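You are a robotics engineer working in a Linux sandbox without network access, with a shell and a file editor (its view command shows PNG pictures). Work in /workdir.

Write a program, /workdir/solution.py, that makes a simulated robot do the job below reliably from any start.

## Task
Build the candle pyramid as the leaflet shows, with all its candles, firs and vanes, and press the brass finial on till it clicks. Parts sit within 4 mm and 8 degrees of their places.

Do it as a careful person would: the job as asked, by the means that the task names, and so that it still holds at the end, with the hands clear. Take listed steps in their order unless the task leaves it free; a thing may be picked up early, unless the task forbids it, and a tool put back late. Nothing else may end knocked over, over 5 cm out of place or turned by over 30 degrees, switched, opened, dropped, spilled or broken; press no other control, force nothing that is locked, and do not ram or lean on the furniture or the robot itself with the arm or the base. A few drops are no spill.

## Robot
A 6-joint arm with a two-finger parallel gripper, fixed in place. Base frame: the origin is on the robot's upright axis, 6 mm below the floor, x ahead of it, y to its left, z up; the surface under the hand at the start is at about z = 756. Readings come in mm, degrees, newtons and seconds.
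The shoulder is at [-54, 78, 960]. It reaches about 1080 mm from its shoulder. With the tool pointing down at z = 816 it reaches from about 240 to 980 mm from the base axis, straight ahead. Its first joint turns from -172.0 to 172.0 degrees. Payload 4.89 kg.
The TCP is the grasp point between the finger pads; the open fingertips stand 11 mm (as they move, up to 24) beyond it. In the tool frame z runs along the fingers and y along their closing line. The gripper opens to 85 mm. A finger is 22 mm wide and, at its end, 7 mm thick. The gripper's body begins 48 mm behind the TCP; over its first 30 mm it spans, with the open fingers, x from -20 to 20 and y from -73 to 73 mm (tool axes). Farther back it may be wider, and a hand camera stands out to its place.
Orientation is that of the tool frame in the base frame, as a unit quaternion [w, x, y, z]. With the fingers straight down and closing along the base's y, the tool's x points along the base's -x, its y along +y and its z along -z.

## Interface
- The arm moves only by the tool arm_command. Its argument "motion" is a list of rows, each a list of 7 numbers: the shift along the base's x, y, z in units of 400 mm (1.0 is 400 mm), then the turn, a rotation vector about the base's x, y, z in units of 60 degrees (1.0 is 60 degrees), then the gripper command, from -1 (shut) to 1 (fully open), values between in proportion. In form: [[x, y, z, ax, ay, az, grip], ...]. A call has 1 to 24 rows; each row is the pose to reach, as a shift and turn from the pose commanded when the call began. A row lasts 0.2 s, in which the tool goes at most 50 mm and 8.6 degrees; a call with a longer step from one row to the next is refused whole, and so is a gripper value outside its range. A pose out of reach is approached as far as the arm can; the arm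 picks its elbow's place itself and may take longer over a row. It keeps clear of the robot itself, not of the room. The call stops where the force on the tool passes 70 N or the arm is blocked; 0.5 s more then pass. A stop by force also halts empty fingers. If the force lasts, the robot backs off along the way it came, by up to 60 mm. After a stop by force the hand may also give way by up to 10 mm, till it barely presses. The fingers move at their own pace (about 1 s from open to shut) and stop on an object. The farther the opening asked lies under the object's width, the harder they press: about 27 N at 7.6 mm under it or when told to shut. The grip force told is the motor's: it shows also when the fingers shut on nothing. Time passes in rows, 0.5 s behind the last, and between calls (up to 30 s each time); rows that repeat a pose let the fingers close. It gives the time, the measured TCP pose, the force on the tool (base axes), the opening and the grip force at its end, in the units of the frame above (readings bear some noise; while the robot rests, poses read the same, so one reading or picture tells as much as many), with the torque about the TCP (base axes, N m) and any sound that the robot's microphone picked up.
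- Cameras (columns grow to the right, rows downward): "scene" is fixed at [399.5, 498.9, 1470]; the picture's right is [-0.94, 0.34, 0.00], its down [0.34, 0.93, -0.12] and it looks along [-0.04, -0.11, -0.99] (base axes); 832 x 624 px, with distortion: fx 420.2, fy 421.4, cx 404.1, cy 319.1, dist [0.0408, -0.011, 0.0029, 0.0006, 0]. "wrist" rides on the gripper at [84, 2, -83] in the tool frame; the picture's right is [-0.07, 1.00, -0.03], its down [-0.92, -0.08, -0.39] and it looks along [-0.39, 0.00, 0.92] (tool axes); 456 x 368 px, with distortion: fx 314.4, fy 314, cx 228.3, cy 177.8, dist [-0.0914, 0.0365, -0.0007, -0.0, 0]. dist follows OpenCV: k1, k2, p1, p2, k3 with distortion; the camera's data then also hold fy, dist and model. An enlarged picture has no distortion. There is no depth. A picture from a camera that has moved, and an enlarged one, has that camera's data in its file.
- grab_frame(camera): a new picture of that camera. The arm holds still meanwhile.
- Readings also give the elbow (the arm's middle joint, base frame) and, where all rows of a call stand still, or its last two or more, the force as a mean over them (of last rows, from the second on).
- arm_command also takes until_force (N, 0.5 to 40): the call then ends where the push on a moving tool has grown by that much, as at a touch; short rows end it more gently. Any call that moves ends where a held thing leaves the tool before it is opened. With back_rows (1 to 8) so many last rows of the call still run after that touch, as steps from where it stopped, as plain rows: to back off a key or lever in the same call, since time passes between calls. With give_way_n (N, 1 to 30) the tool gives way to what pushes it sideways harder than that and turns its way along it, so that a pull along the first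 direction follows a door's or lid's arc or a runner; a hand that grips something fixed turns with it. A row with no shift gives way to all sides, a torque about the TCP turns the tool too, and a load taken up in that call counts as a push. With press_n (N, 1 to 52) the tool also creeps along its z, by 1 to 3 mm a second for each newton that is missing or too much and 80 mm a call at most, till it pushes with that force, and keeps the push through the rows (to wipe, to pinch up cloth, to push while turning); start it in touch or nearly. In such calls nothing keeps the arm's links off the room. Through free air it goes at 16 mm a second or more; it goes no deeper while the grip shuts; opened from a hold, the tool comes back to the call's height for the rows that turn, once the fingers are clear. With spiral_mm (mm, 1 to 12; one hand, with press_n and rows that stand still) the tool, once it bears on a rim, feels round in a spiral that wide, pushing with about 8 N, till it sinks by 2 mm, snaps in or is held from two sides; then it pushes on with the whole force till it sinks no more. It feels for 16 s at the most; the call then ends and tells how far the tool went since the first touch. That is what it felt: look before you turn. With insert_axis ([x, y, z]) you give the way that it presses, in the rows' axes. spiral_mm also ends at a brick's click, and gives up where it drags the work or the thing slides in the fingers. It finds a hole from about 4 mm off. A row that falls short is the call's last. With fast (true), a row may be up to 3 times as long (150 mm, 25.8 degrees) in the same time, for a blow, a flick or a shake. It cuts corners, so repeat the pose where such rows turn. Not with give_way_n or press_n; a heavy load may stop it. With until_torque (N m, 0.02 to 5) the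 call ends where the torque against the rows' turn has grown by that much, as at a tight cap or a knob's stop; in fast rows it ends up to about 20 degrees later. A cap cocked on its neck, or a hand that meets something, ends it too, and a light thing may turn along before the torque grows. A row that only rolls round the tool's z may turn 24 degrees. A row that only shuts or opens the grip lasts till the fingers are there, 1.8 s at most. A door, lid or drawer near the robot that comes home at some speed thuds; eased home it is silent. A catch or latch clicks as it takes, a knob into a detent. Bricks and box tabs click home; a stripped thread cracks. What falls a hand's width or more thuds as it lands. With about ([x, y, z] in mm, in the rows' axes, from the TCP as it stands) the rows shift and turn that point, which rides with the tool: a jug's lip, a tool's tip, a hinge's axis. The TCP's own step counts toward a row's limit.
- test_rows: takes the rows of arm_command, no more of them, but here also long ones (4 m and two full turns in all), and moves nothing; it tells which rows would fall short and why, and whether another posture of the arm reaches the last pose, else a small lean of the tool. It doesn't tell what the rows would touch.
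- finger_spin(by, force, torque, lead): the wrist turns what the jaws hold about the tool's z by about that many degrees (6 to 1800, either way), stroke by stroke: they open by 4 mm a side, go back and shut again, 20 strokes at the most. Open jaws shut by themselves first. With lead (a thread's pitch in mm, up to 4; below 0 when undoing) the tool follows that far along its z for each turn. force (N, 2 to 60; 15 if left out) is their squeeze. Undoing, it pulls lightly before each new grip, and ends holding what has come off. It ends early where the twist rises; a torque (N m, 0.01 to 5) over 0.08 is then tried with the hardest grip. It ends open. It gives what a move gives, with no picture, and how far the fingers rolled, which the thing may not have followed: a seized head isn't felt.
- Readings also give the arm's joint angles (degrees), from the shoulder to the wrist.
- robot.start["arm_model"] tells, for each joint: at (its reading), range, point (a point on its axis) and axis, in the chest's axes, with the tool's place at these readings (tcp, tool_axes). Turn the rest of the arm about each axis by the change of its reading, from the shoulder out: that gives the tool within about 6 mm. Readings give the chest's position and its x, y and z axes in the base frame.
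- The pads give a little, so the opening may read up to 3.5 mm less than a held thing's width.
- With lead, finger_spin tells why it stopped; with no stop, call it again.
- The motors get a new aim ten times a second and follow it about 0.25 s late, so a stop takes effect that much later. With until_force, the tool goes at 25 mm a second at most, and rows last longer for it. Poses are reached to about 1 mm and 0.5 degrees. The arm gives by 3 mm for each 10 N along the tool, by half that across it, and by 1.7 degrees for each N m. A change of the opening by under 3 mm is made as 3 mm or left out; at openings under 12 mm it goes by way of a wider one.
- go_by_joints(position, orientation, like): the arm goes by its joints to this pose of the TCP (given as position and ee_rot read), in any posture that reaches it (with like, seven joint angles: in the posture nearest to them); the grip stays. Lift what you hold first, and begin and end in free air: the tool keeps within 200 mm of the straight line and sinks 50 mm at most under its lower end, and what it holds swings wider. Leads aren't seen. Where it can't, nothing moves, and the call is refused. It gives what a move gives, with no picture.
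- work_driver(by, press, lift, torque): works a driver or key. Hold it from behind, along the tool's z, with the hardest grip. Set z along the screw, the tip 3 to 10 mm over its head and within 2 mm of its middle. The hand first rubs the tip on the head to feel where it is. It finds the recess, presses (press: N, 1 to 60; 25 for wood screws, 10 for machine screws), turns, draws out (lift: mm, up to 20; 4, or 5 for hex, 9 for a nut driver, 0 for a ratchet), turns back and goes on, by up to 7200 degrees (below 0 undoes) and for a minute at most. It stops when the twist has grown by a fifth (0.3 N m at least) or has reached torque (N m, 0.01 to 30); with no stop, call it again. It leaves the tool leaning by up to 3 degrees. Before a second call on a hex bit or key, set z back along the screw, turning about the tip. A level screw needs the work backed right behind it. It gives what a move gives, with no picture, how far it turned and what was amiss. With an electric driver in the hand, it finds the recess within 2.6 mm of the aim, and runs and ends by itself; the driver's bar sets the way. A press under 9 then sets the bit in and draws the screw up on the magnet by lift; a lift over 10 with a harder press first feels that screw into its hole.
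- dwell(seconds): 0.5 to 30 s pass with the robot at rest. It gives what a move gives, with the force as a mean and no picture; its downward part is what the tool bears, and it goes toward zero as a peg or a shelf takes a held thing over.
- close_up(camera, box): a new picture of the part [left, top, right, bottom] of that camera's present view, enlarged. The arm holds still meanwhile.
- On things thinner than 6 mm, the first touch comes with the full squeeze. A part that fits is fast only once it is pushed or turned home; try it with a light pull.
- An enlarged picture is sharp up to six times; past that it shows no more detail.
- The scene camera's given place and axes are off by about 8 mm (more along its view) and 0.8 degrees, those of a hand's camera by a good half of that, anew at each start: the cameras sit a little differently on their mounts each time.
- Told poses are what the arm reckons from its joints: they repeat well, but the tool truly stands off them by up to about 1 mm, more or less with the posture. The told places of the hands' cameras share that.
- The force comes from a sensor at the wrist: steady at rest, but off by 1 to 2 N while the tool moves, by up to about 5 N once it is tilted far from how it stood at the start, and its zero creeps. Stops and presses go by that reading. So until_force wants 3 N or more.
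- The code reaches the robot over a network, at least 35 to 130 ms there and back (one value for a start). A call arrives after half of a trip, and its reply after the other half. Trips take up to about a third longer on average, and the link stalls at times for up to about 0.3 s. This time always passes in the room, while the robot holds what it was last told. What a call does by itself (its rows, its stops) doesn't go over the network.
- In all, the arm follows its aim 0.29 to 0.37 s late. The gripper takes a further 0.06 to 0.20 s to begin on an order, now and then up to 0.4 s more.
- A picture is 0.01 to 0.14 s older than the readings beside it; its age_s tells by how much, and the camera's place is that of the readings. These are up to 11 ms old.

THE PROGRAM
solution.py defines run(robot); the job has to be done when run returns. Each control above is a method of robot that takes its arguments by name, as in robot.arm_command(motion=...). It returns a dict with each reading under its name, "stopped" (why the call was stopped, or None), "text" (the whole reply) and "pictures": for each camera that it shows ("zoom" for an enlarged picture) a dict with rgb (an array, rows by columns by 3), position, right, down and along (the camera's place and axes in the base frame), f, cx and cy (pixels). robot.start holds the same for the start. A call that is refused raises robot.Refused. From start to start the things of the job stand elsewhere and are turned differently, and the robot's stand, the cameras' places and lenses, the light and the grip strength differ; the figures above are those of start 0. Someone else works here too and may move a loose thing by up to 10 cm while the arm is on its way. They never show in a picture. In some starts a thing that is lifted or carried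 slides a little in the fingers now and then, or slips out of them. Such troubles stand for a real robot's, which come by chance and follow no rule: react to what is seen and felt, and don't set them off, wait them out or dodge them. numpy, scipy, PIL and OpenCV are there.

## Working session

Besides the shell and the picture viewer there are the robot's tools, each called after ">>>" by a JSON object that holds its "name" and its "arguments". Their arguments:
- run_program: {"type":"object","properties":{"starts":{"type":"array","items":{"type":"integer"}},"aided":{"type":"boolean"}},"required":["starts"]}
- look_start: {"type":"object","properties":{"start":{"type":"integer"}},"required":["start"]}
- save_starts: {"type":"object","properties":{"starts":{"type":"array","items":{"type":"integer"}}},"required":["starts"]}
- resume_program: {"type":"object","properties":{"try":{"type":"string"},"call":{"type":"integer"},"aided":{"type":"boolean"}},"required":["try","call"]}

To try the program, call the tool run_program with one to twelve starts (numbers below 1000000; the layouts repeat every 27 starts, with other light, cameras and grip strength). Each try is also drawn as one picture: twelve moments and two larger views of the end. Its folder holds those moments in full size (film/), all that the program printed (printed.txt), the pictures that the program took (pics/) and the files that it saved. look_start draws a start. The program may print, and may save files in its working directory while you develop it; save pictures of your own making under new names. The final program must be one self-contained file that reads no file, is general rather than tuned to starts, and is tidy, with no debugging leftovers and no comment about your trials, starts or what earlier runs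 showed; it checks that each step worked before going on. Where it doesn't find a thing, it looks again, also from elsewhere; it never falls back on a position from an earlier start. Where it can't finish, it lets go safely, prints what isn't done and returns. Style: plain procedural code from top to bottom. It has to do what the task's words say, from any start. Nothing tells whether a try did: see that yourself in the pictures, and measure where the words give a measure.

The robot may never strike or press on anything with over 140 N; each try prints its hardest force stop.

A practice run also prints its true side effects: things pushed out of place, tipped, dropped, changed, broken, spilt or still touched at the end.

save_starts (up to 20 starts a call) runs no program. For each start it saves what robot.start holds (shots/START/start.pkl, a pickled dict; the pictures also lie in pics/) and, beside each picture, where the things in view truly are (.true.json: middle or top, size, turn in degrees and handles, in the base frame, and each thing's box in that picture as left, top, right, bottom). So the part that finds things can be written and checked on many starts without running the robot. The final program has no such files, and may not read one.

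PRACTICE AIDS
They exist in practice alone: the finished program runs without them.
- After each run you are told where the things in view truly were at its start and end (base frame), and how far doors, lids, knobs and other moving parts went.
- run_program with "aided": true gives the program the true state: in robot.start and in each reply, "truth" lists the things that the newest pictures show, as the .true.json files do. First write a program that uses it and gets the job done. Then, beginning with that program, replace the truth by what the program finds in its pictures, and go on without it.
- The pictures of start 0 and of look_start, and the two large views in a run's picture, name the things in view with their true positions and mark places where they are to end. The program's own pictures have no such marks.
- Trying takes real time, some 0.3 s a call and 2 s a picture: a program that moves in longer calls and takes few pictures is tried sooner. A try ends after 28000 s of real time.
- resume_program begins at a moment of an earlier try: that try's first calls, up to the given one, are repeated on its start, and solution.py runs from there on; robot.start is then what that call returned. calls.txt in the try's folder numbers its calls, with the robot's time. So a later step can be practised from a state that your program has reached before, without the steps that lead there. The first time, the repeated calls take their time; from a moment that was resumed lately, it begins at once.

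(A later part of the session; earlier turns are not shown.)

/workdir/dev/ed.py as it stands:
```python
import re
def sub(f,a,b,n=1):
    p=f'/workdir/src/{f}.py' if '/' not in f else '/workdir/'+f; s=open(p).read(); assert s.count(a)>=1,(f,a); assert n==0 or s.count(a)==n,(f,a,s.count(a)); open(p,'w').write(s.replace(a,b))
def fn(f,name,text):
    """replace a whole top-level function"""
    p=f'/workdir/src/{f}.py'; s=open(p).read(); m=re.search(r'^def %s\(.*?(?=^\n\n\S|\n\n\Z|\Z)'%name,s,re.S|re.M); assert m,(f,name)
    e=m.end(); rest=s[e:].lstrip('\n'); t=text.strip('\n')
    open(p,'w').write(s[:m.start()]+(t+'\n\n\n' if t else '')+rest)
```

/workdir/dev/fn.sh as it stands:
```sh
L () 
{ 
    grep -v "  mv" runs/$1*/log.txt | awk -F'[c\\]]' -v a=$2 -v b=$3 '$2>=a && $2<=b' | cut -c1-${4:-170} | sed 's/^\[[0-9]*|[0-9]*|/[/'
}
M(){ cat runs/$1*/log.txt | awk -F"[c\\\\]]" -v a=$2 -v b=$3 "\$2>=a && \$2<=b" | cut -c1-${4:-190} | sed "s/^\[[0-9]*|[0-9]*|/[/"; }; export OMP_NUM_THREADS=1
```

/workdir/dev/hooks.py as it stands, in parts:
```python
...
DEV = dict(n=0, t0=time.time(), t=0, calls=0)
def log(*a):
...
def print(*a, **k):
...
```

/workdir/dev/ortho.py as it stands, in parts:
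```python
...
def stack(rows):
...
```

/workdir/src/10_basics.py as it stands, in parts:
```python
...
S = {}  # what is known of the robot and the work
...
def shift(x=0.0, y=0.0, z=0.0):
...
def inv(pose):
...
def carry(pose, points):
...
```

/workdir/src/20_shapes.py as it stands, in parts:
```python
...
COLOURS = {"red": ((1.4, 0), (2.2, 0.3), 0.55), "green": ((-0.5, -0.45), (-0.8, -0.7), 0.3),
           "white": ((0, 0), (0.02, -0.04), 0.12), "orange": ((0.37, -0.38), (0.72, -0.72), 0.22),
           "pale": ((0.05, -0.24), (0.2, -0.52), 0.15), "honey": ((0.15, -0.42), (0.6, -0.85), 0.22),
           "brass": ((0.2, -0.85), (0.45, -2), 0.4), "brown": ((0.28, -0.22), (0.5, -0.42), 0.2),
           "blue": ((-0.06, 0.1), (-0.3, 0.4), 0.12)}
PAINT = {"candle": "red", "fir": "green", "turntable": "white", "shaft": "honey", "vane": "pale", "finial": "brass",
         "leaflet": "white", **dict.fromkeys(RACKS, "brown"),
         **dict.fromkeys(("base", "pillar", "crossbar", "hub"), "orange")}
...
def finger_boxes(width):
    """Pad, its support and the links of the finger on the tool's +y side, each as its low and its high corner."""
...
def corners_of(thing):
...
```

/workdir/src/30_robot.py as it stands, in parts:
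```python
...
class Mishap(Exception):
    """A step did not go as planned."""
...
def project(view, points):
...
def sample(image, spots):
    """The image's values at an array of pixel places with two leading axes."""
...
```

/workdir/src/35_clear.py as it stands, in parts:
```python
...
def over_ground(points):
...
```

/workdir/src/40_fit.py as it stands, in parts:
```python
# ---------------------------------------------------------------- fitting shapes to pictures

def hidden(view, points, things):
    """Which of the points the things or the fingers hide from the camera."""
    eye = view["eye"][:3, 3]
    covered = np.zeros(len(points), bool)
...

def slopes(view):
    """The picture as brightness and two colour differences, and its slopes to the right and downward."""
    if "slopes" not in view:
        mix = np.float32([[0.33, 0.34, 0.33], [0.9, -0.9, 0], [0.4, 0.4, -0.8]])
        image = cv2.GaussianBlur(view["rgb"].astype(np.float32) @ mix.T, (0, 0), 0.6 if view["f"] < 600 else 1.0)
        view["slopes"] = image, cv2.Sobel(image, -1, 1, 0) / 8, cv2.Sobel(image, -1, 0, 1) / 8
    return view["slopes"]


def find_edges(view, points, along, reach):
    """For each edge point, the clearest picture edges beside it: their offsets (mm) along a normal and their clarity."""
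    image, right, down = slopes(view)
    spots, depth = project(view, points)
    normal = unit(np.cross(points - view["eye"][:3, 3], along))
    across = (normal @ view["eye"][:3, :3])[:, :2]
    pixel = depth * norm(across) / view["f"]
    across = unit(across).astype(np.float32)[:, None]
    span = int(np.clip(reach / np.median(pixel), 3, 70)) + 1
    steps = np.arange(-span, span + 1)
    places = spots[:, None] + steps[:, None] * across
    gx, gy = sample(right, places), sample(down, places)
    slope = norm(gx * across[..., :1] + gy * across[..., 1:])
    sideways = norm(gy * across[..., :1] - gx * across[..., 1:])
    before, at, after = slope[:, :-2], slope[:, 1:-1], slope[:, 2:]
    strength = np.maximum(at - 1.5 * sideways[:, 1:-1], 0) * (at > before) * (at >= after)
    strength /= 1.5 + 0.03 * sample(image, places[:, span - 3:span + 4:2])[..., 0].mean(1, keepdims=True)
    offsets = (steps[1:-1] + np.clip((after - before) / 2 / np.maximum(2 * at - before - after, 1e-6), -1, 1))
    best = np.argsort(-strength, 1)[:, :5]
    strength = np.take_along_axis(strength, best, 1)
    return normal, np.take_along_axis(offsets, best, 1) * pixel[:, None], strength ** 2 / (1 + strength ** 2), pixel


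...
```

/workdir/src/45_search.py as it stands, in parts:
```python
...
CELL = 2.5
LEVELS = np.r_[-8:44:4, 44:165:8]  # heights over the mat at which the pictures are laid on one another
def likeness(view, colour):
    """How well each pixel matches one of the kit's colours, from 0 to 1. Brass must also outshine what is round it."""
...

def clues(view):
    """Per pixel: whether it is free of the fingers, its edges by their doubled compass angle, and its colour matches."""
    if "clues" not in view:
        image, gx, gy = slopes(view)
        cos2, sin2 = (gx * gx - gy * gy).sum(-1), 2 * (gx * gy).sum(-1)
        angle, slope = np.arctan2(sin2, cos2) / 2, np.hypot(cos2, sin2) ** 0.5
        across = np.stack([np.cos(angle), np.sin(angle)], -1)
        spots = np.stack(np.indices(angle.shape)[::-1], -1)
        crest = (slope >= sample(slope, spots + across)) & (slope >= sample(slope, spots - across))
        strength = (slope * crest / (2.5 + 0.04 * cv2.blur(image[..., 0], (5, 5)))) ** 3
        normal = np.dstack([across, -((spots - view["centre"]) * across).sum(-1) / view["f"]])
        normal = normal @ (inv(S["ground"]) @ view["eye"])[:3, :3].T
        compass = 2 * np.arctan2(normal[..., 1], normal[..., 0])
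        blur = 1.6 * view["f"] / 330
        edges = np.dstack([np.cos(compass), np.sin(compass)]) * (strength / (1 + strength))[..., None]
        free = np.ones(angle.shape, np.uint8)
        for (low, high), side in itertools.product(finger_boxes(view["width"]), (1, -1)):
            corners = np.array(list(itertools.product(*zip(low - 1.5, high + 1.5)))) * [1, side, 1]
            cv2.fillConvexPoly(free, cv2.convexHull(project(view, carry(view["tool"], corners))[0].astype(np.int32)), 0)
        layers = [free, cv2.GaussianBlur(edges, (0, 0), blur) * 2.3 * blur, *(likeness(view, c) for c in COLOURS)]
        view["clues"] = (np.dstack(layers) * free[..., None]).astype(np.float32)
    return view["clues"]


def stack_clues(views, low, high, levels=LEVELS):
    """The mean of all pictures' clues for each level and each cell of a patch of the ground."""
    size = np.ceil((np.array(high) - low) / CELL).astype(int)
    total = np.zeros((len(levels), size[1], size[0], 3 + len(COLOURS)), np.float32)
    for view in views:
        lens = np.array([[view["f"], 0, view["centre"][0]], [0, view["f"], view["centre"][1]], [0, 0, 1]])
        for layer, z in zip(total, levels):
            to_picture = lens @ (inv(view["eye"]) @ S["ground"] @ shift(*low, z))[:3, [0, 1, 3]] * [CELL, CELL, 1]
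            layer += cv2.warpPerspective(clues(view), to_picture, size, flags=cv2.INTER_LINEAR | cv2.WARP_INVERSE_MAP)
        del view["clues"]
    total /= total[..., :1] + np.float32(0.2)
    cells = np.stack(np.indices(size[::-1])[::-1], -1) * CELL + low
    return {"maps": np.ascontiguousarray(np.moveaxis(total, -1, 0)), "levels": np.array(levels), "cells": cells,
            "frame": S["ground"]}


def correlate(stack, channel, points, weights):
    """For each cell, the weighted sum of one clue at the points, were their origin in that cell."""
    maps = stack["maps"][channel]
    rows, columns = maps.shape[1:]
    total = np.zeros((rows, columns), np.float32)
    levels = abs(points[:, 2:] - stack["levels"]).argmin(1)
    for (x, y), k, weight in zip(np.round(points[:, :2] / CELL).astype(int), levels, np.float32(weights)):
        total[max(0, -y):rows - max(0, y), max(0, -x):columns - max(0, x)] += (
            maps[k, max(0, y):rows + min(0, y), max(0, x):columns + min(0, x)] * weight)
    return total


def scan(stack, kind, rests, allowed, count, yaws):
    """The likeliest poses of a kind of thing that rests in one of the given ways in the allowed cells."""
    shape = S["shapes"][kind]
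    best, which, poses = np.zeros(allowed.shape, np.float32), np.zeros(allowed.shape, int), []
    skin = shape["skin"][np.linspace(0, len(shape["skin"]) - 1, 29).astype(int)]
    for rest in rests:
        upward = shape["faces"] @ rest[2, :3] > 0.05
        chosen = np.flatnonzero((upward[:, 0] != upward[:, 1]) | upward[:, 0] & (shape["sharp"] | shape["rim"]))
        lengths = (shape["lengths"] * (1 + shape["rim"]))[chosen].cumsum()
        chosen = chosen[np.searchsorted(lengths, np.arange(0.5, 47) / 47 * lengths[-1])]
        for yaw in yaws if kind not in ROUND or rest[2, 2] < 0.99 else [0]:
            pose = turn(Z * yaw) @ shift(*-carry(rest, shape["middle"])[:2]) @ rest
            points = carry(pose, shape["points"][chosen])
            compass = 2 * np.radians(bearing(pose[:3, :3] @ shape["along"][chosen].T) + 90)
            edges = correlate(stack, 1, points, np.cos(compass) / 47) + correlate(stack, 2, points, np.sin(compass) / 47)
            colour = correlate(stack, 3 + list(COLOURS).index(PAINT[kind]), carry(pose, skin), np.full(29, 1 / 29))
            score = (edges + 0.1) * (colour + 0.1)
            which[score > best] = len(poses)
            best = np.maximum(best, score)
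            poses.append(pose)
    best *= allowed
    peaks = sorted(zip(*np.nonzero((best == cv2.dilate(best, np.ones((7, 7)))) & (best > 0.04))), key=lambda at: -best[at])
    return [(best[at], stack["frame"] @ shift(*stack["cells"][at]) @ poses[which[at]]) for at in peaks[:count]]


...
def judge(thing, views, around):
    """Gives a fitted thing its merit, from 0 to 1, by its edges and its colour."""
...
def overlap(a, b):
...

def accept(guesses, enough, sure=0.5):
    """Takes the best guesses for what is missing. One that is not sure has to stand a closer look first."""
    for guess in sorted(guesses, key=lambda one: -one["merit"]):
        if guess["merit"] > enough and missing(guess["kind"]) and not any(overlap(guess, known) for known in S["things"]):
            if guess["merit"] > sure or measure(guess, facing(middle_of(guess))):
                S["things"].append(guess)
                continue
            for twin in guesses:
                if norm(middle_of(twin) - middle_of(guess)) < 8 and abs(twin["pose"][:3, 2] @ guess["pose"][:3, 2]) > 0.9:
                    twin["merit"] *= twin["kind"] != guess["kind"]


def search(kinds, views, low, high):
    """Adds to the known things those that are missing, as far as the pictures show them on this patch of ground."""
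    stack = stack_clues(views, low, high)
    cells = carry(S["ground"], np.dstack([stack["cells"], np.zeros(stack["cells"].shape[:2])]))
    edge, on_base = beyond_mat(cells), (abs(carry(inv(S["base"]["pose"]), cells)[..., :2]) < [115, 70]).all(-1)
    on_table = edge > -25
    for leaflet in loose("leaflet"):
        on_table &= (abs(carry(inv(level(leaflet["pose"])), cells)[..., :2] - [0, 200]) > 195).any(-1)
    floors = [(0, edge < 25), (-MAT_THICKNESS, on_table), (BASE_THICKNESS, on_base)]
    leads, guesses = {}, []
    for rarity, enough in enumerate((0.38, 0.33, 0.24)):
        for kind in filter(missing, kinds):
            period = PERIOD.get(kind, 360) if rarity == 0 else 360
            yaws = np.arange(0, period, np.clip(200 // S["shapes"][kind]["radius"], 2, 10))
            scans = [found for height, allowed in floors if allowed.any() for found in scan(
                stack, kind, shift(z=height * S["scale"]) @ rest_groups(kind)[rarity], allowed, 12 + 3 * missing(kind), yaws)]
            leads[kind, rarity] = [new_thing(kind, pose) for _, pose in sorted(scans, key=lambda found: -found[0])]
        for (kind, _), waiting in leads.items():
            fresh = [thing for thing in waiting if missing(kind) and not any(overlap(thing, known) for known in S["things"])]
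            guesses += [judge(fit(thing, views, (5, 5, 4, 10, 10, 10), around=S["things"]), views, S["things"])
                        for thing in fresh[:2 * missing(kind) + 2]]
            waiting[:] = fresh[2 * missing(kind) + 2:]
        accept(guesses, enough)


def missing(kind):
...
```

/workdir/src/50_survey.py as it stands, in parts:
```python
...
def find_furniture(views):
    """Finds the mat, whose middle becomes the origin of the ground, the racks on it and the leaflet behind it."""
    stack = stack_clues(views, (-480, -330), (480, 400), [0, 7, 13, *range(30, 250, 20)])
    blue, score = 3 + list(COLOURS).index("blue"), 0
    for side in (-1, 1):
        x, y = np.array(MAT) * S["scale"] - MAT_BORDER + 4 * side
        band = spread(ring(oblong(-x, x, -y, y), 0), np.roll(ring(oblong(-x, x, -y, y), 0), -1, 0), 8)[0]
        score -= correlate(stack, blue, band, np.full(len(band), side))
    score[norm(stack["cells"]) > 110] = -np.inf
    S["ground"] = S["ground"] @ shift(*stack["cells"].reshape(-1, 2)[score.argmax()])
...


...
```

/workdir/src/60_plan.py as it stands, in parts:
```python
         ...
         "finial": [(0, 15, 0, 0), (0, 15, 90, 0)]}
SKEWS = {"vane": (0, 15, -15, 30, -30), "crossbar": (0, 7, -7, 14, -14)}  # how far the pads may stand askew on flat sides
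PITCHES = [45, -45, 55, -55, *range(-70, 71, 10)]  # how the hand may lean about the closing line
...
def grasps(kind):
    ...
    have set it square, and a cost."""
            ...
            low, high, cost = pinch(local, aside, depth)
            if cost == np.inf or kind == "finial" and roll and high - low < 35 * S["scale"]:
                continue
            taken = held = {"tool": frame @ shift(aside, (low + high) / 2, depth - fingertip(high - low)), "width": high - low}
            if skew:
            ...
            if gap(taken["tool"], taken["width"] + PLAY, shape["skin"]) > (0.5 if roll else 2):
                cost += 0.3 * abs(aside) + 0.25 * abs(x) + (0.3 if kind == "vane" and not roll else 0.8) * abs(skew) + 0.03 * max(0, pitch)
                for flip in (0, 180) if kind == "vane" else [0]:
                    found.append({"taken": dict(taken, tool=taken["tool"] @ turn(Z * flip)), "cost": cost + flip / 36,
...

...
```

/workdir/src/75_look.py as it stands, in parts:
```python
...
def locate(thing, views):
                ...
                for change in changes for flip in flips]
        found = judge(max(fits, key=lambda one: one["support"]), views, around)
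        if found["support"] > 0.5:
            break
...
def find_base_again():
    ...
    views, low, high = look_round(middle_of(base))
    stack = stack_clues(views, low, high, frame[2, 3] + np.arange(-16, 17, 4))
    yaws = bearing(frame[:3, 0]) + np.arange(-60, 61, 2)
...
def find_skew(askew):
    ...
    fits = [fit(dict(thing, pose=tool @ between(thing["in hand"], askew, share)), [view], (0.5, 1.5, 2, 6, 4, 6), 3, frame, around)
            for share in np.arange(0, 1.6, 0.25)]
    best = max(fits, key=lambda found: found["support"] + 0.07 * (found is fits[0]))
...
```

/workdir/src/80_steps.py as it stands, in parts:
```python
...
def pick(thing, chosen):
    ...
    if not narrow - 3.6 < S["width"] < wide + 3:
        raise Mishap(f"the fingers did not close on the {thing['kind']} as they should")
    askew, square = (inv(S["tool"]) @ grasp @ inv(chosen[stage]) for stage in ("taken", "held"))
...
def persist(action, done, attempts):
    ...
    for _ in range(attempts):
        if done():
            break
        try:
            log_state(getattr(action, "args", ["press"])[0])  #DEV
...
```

```bash
cd /workdir && . dev/fn.sh; cat > /tmp/e8.py <<'P'
exec(open('/workdir/dev/ed.py').read())
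fn('40_fit','slopes','''def slopes(view):
    """The picture's brightness, and the slopes of it and of two colour differences to the right and downward."""
    if "slopes" not in view:
        mix = np.float32([[0.33, 0.34, 0.33], [0.9, -0.9, 0], [0.4, 0.4, -0.8]])
        image = cv2.GaussianBlur(view["rgb"].astype(np.float32) @ mix.T, (0, 0), 0.6 if view["f"] < 600 else 1.0)
        view["slopes"] = (np.uint8(image[..., 0]),
                          *(np.int16(cv2.Sobel(image, -1, *way, scale=ONE / 8)) for way in ((1, 0), (0, 1))))
    return view["slopes"]
''')
sub('40_fit','''# ---------------------------------------------------------------- fitting shapes to pictures
''','''# ---------------------------------------------------------------- fitting shapes to pictures

ONE = np.float32(100)  # large maps are kept as whole numbers, in which this stands for 1

''')
sub('40_fit','    image, right, down = slopes(view)','    brightness, right, down = slopes(view)')
sub('40_fit','gx, gy = sample(right, places), sample(down, places)','gx, gy = sample(right, places) / ONE, sample(down, places) / ONE')
sub('40_fit','sample(image, places[:, span - 3:span + 4:2])[..., 0].mean','sample(brightness, places[:, span - 3:span + 4:2]).mean')
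fn('45_search','clues','''def clues(view):
    """Per pixel: whether it is free of the fingers, its edges by their doubled compass angle, and its colour matches."""
    brightness, gx, gy = slopes(view)
    gx, gy = gx / ONE, gy / ONE
    cos2, sin2 = (gx * gx - gy * gy).sum(-1), 2 * (gx * gy).sum(-1)
    angle, slope = np.arctan2(sin2, cos2) / 2, np.hypot(cos2, sin2) ** 0.5
    across = np.stack([np.cos(angle), np.sin(angle)], -1)
    spots = np.stack(np.indices(angle.shape, np.float32)[::-1], -1)
    crest = (slope >= sample(slope, spots + across)) & (slope >= sample(slope, spots - across))
    strength = (slope * crest / (2.5 + 0.04 * cv2.blur(np.float32(brightness), (5, 5)))) ** 3
    normal = np.float32(np.dstack([across, -((spots - view["centre"]) * across).sum(-1) / view["f"]]))
    normal = normal @ np.float32(inv(S["ground"]) @ view["eye"])[:3, :3].T
    compass = 2 * np.arctan2(normal[..., 1], normal[..., 0])
    blur = 1.6 * view["f"] / 330
    edges = np.dstack([np.cos(compass), np.sin(compass)]) * (strength / (1 + strength))[..., None]
    free = np.ones(angle.shape, np.uint8)
    for (low, high), side in itertools.product(finger_boxes(view["width"]), (1, -1)):
        corners = np.array(list(itertools.product(*zip(low - 1.5, high + 1.5)))) * [1, side, 1]
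        cv2.fillConvexPoly(free, cv2.convexHull(project(view, carry(view["tool"], corners))[0].astype(np.int32)), 0)
    layers = [free, cv2.GaussianBlur(edges, (0, 0), blur) * 2.3 * blur, *(likeness(view, colour) for colour in COLOURS)]
    return np.dstack([np.int16(np.round(layer * ONE)) for layer in layers]) * free[..., None]
''')
fn('45_search','stack_clues','''def stack_clues(views, low, high, levels=LEVELS):
    """The mean of all pictures' clues for each level and each cell of a patch of the ground."""
    size = np.ceil((np.array(high) - low) / CELL).astype(int)
    total = np.zeros((len(levels), size[1], size[0], 3 + len(COLOURS)), np.int16)
    for view in views:
        lens = np.array([[view["f"], 0, view["centre"][0]], [0, view["f"], view["centre"][1]], [0, 0, 1]])
        picture = clues(view)
        for layer, z in zip(total, levels):
            to_picture = lens @ (inv(view["eye"]) @ S["ground"] @ shift(*low, z))[:3, [0, 1, 3]] * [CELL, CELL, 1]
            layer += cv2.warpPerspective(picture, to_picture, size, flags=cv2.INTER_LINEAR | cv2.WARP_INVERSE_MAP)
    for layer in total:
        layer[:] = np.round(layer / (layer[..., :1] / ONE + 0.2))
    cells = np.stack(np.indices(size[::-1])[::-1], -1) * CELL + low
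    return {"clues": total, "levels": np.array(levels), "cells": cells, "frame": S["ground"]}
''')
sub('45_search','''def correlate(stack, channel, points, weights):
    """For each cell, the weighted sum of one clue at the points, were their origin in that cell."""
    maps = stack["maps"][channel]
''','''def clue_maps(stack, colour):
    """The two maps of edges and the map of one colour, for all levels."""
    return [stack["clues"][..., channel] / ONE for channel in (1, 2, 3 + list(COLOURS).index(colour))]


def correlate(stack, maps, points, weights):
    """For each cell, the weighted sum of one clue's maps at the points, were their origin in that cell."""
''')
sub('45_search','''    shape = S["shapes"][kind]
    best, which''','''    shape, (cosines, sines, paint) = S["shapes"][kind], clue_maps(stack, PAINT[kind])
    best, which''')
sub('45_search','''            edges = correlate(stack, 1, points, np.cos(compass) / 47) + correlate(stack, 2, points, np.sin(compass) / 47)
            colour = correlate(stack, 3 + list(COLOURS).index(PAINT[kind]), carry(pose, skin), np.full(29, 1 / 29))
            score = (edges + 0.1) * (colour + 0.1)
''','''            edges = correlate(stack, cosines, points, np.cos(compass)) + correlate(stack, sines, points, np.sin(compass))
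            colour = correlate(stack, paint, carry(pose, skin), np.ones(len(skin)))
            score = (edges / len(points) + 0.1) * (colour / len(skin) + 0.1)
''')
sub('50_survey','blue, score = 3 + list(COLOURS).index("blue"), 0','blue, score = clue_maps(stack, "blue")[2], 0')
sub('45_search','''def accept(guesses, enough, sure=0.5):''','''def has_room(thing, around):
    """Whether a thing can be where it is thought to: neither in the ground nor in one of the things round it."""
    return over_ground(corners_of(thing)).min() > -12 and not any(overlap(thing, other) for other in around)


def accept(guesses, enough, sure=0.55):''')
sub('45_search','missing(guess["kind"]) and not any(overlap(guess, known) for known in S["things"]):','missing(guess["kind"]) and has_room(guess, S["things"]):')
sub('45_search','if missing(kind) and not any(overlap(thing, known) for known in S["things"])]','if missing(kind) and has_room(thing, S["things"])]')
sub('45_search','enumerate((0.38, 0.33, 0.24))','enumerate((0.55, 0.33, 0.24))')
sub('75_look','''        found = judge(max(fits, key=lambda one: one["support"]), views, around)
''','''        fits = [one for one in fits if thing["built"] or has_room(one, around)] or [dict(fits[0], support=0.0)]
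        found = judge(max(fits, key=lambda one: one["support"]), views, around)
''')
sub('60_plan','SKEWS = {"vane": (0, 15, -15, 30, -30),','SKEWS = {"vane": (0, 15, -15, 30, -30, 42, -42),')
sub('60_plan','''            if cost == np.inf or kind == "finial" and roll and high - low < 35 * S["scale"]:
                continue
''','''            endwise = kind == "finial" and roll > 0
            if cost == np.inf or endwise and high - low < 35 * S["scale"] or kind == "vane" and depth < -3:
                continue
''')
sub('60_plan','''                cost += 0.3 * abs(aside) + 0.25 * abs(x) + (0.3 if kind == "vane" and not roll else 0.8) * abs(skew) + 0.03 * max(0, pitch)
''','''                cost += 0.3 * abs(aside) + 0.25 * abs(x) + 0.03 * max(0, pitch) + 25 * endwise + 20 * (abs(skew) > 30)
                cost += (0.3 if kind == "vane" and not roll else 0.8) * abs(skew)
''')
sub('75_look','for share in np.arange(0, 1.6, 0.25)]','for share in np.arange(0, 2.3, 0.2)]')
sub('80_steps','''        if done():
            break
''','''        if done() or S["setbacks"] > 5:
            break
''')
sub('80_steps','''        raise Mishap(f"the fingers did not close on the {thing['kind']} as they should")''','''        log("width", S["width"], narrow, wide)  #DEV
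        raise Mishap(f"the fingers did not close on the {thing['kind']} as they should")''')
P
python3 /tmp/e8.py && python3 dev/t_mem.py 115 | tr '\n' ';'; echo; cat runs/019*/log.txt | grep " fit " | python3 -c "
import sys,re,collections
R=collections.defaultdict(list)
for l in sys.stdin:
    m=re.search(r'fit (\w+) (\d) .* s([\d.]+) m([\d.]+) n(\d+)',l)
    if m[2]=='2' and int(m[5])>40: R[m[1]].append(float(m[3]))
for k,v in R.items(): v.sort(); print(k,len(v),[x for x in v if x>.3][:12],v[len(v)//2])
"
```

```text
import 96136 kB 96136 kB 0s;load 111684 kB 111684 kB 0s;cal 142592 kB 169064 kB 8s;base 217460 kB 230592 kB 10s;furn 217592 kB 280300 kB 16s;search 223976 kB 316088 kB 28s;candle 210520 kB 223916 kB 28s;turntable 210524 kB 210524 kB 28s;fir 210524 kB 210524 kB 29s;shaft 210724 kB 210724 kB 29s;pillar 211448 kB 211448 kB 29s;crossbar 214672 kB 214672 kB 32s;hub 214904 kB 214904 kB 32s;vane 219208 kB 219208 kB 33s;finial 219980 kB 219980 kB 34s;
finial 63 [0.32, 0.42, 0.48, 0.49, 0.54, 0.59, 0.61, 0.61, 0.66, 0.67, 0.67, 0.69] 0.76
candle 81 [0.71, 0.74, 0.76, 0.77, 0.78, 0.78, 0.79, 0.79, 0.79, 0.8, 0.8, 0.8] 0.85
base 68 [0.37, 0.45, 0.48, 0.51, 0.53, 0.54, 0.55, 0.55, 0.57, 0.59, 0.62, 0.62] 0.7
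turntable 80 [0.67, 0.71, 0.75, 0.76, 0.77, 0.77, 0.78, 0.79, 0.8, 0.81, 0.81, 0.81] 0.86
fir 68 [0.51, 0.57, 0.57, 0.57, 0.58, 0.58, 0.59, 0.59, 0.59, 0.6, 0.61, 0.61] 0.67
shaft 45 [0.5, 0.64, 0.7, 0.71, 0.71, 0.71, 0.72, 0.72, 0.74, 0.74, 0.74, 0.75] 0.77
pillar 55 [0.46, 0.48, 0.49, 0.51, 0.52, 0.52, 0.52, 0.54, 0.54, 0.55, 0.55, 0.55] 0.6
crossbar 22 [0.59, 0.63, 0.65, 0.67, 0.68, 0.69, 0.71, 0.73, 0.74, 0.77, 0.79, 0.79] 0.79
hub 251 [0.35, 0.35, 0.41, 0.41, 0.41, 0.42, 0.43, 0.45, 0.45, 0.46, 0.46, 0.46] 0.71
vane 441 [0.31, 0.31, 0.31, 0.31, 0.31, 0.31, 0.31, 0.31, 0.31, 0.31, 0.31, 0.31] 0.3
```

```bash
cd /workdir && ls && ls dev && wc -l src/*.py && cat dev/build.sh && cat dev/t_search.py && cat dev/t_plan.py
```

```text
__pycache__
cache
dev
pics
runs
shots
solution.py
src
start0
__pycache__
a.png
b.png
ba.py
build.sh
c.png
dims.py
ed.py
fn.sh
fy
gather.py
hooks.py
lib.py
mont.py
ortho.py
plan.out
rect.py
resume.txt
sheet.py
sheet_scene_0.png
sheet_scene_18.png
sheet_scene_9.png
sheet_wrist_0.png
sheet_wrist_12.png
sheet_wrist_24.png
show.py
sum.sh
t_base.py
t_cal.py
t_dims.py
t_dims2.py
t_hold.py
t_ins.py
t_mat.py
t_match.py
t_match2.py
t_mem.py
t_plan.py
t_search.py
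t_stats.py
t_view.py
top.py
v.py
x.py
x_skew.py
x_stuck.py
  146 src/10_basics.py
  193 src/20_shapes.py
  116 src/30_robot.py
  105 src/35_clear.py
  155 src/40_fit.py
  195 src/45_search.py
  119 src/50_survey.py
  141 src/60_plan.py
  120 src/70_places.py
   69 src/72_push.py
  241 src/75_look.py
  377 src/80_steps.py
 1977 total
#!/bin/bash
# build.sh -> dev build with logging; build.sh final -> stripped build
cd /workdir
if [ "$1" = final ]; then cat src/*.py | grep -v '#DEV$'; else cat src/*.py dev/hooks.py "$@"; fi | python3 -c "import sys; sys.stdout.write(sys.stdin.read().rstrip()+'\n')" > solution.py; python3 -m py_compile solution.py && wc -l solution.py
exec(open('/workdir/dev/lib.py').read()); exec(open('dev/dims.py').read())
def one(s):
    D=loadc(s); t=time.time(); assert find_base(D['mat'],D['P'],D['V'],D['B']); find_furniture(D['V'])
    search(STEPS,D['V'],(-450,-250),(450,330)); t=time.time()-t
    pickle.dump(dict(S),open(f'cache/s{s}.pkl','wb')); msg=''; errs=[]
    for tr in truths(D):
        k=NAMES.get(tr['name'])
        if k is None: continue
        e=min([(norm((middle_of(a)-tr['centre']-(Z*3.3 if k=='candle' else 0))),a['merit']) for a in S['things'] if a['kind']==k]+[(999,0)]); errs.append(e[0])
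        if e[0]>2.2: msg+=f" {k}:{e[0]:.0f}(m{e[1]:.2f},t{tr['tilt']})"
    L=S['things'][1]; lp=inv(S['ground'])@L['pose']
    low=sorted((round(float(a['merit']),2),a['kind']) for a in S['things'][1:])[:2]
    return f"{s} t{t:.0f} med {np.median(errs):.1f} miss {[k for k in [*RACKS,*STEPS] if missing(k)]} {low}{msg}"
print('\n'.join(pmap(one,[int(a) for a in sys.argv[1:]] or range(108,135))))
exec(open('/workdir/dev/lib.py').read())
def step(kind):
    if not loose(kind): return 'missing NONE,'
    for t in sorted(loose(kind), key=lambda part: (part.get("tries", 0), abs(part["pose"][2, 2]))):
        p=plan_part(t)
        if p: break
    t['tries']=t.get('tries',0)+1
    q=(not p or p['cost']>50 and kind not in ROUND) and plan_push(t)
    if q:
        m=t; m['pushes']=m.get('pushes',0)+1; m['pose']=q['result']; return f"({p and round(p['cost'])})PUSH[{m['kind'][:4]} g{q['gain']:.0f} l{q['length']} /{angle_between(q['start'][:3,2],-Z):.0f}],"
    if not p: return 'NONE,'
    l=angle_between((t['pose']@p['taken'])[:3,2],-Z)
    if 'spot' in p: t['pose']=p['spot']; t['pose']=shift(z=-over_ground(corners_of(t)).min())@t['pose']; t['laid']=True
    else: t.update(pose=seat_pose(kind,p['seat']),seat=p['seat'],built=True)
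    return 'r'*('spot' in p)+f"{p['cost']:.0f}"+(f"/{l:.0f}" if l>7 else '')+','
def one(s):
    D=loads(s); S.update(dice=np.random.default_rng(0),setbacks=0,held=None); msg=f'{s}({s%27})'; t0=time.time()
    for f in (grasps,surface,hand_boxes,hand_corners): f.cache_clear()
    for kind in STEPS:
        if kind=='crossbar':
            msg+=' F:'
            for _ in range(3):
                if not finial_ready() and not msg.endswith('NONE,'): msg+=step('finial')
        msg+=' '+kind[:3]+':'
        for _ in range(STEPS[kind]+3):
            if loose(kind) and not msg.endswith('NONE,'): msg+=step(kind)
        for t in loose(kind): n=free_seats(kind)[0]; t.update(pose=seat_pose(kind,n),seat=n,built=True); msg+='!'
    print(msg+f' t{time.time()-t0:.0f}',flush=True)
if sys.argv[0].endswith('t_plan.py'): pmap(one,[int(a) for a in sys.argv[1:]] or range(108,135))
```

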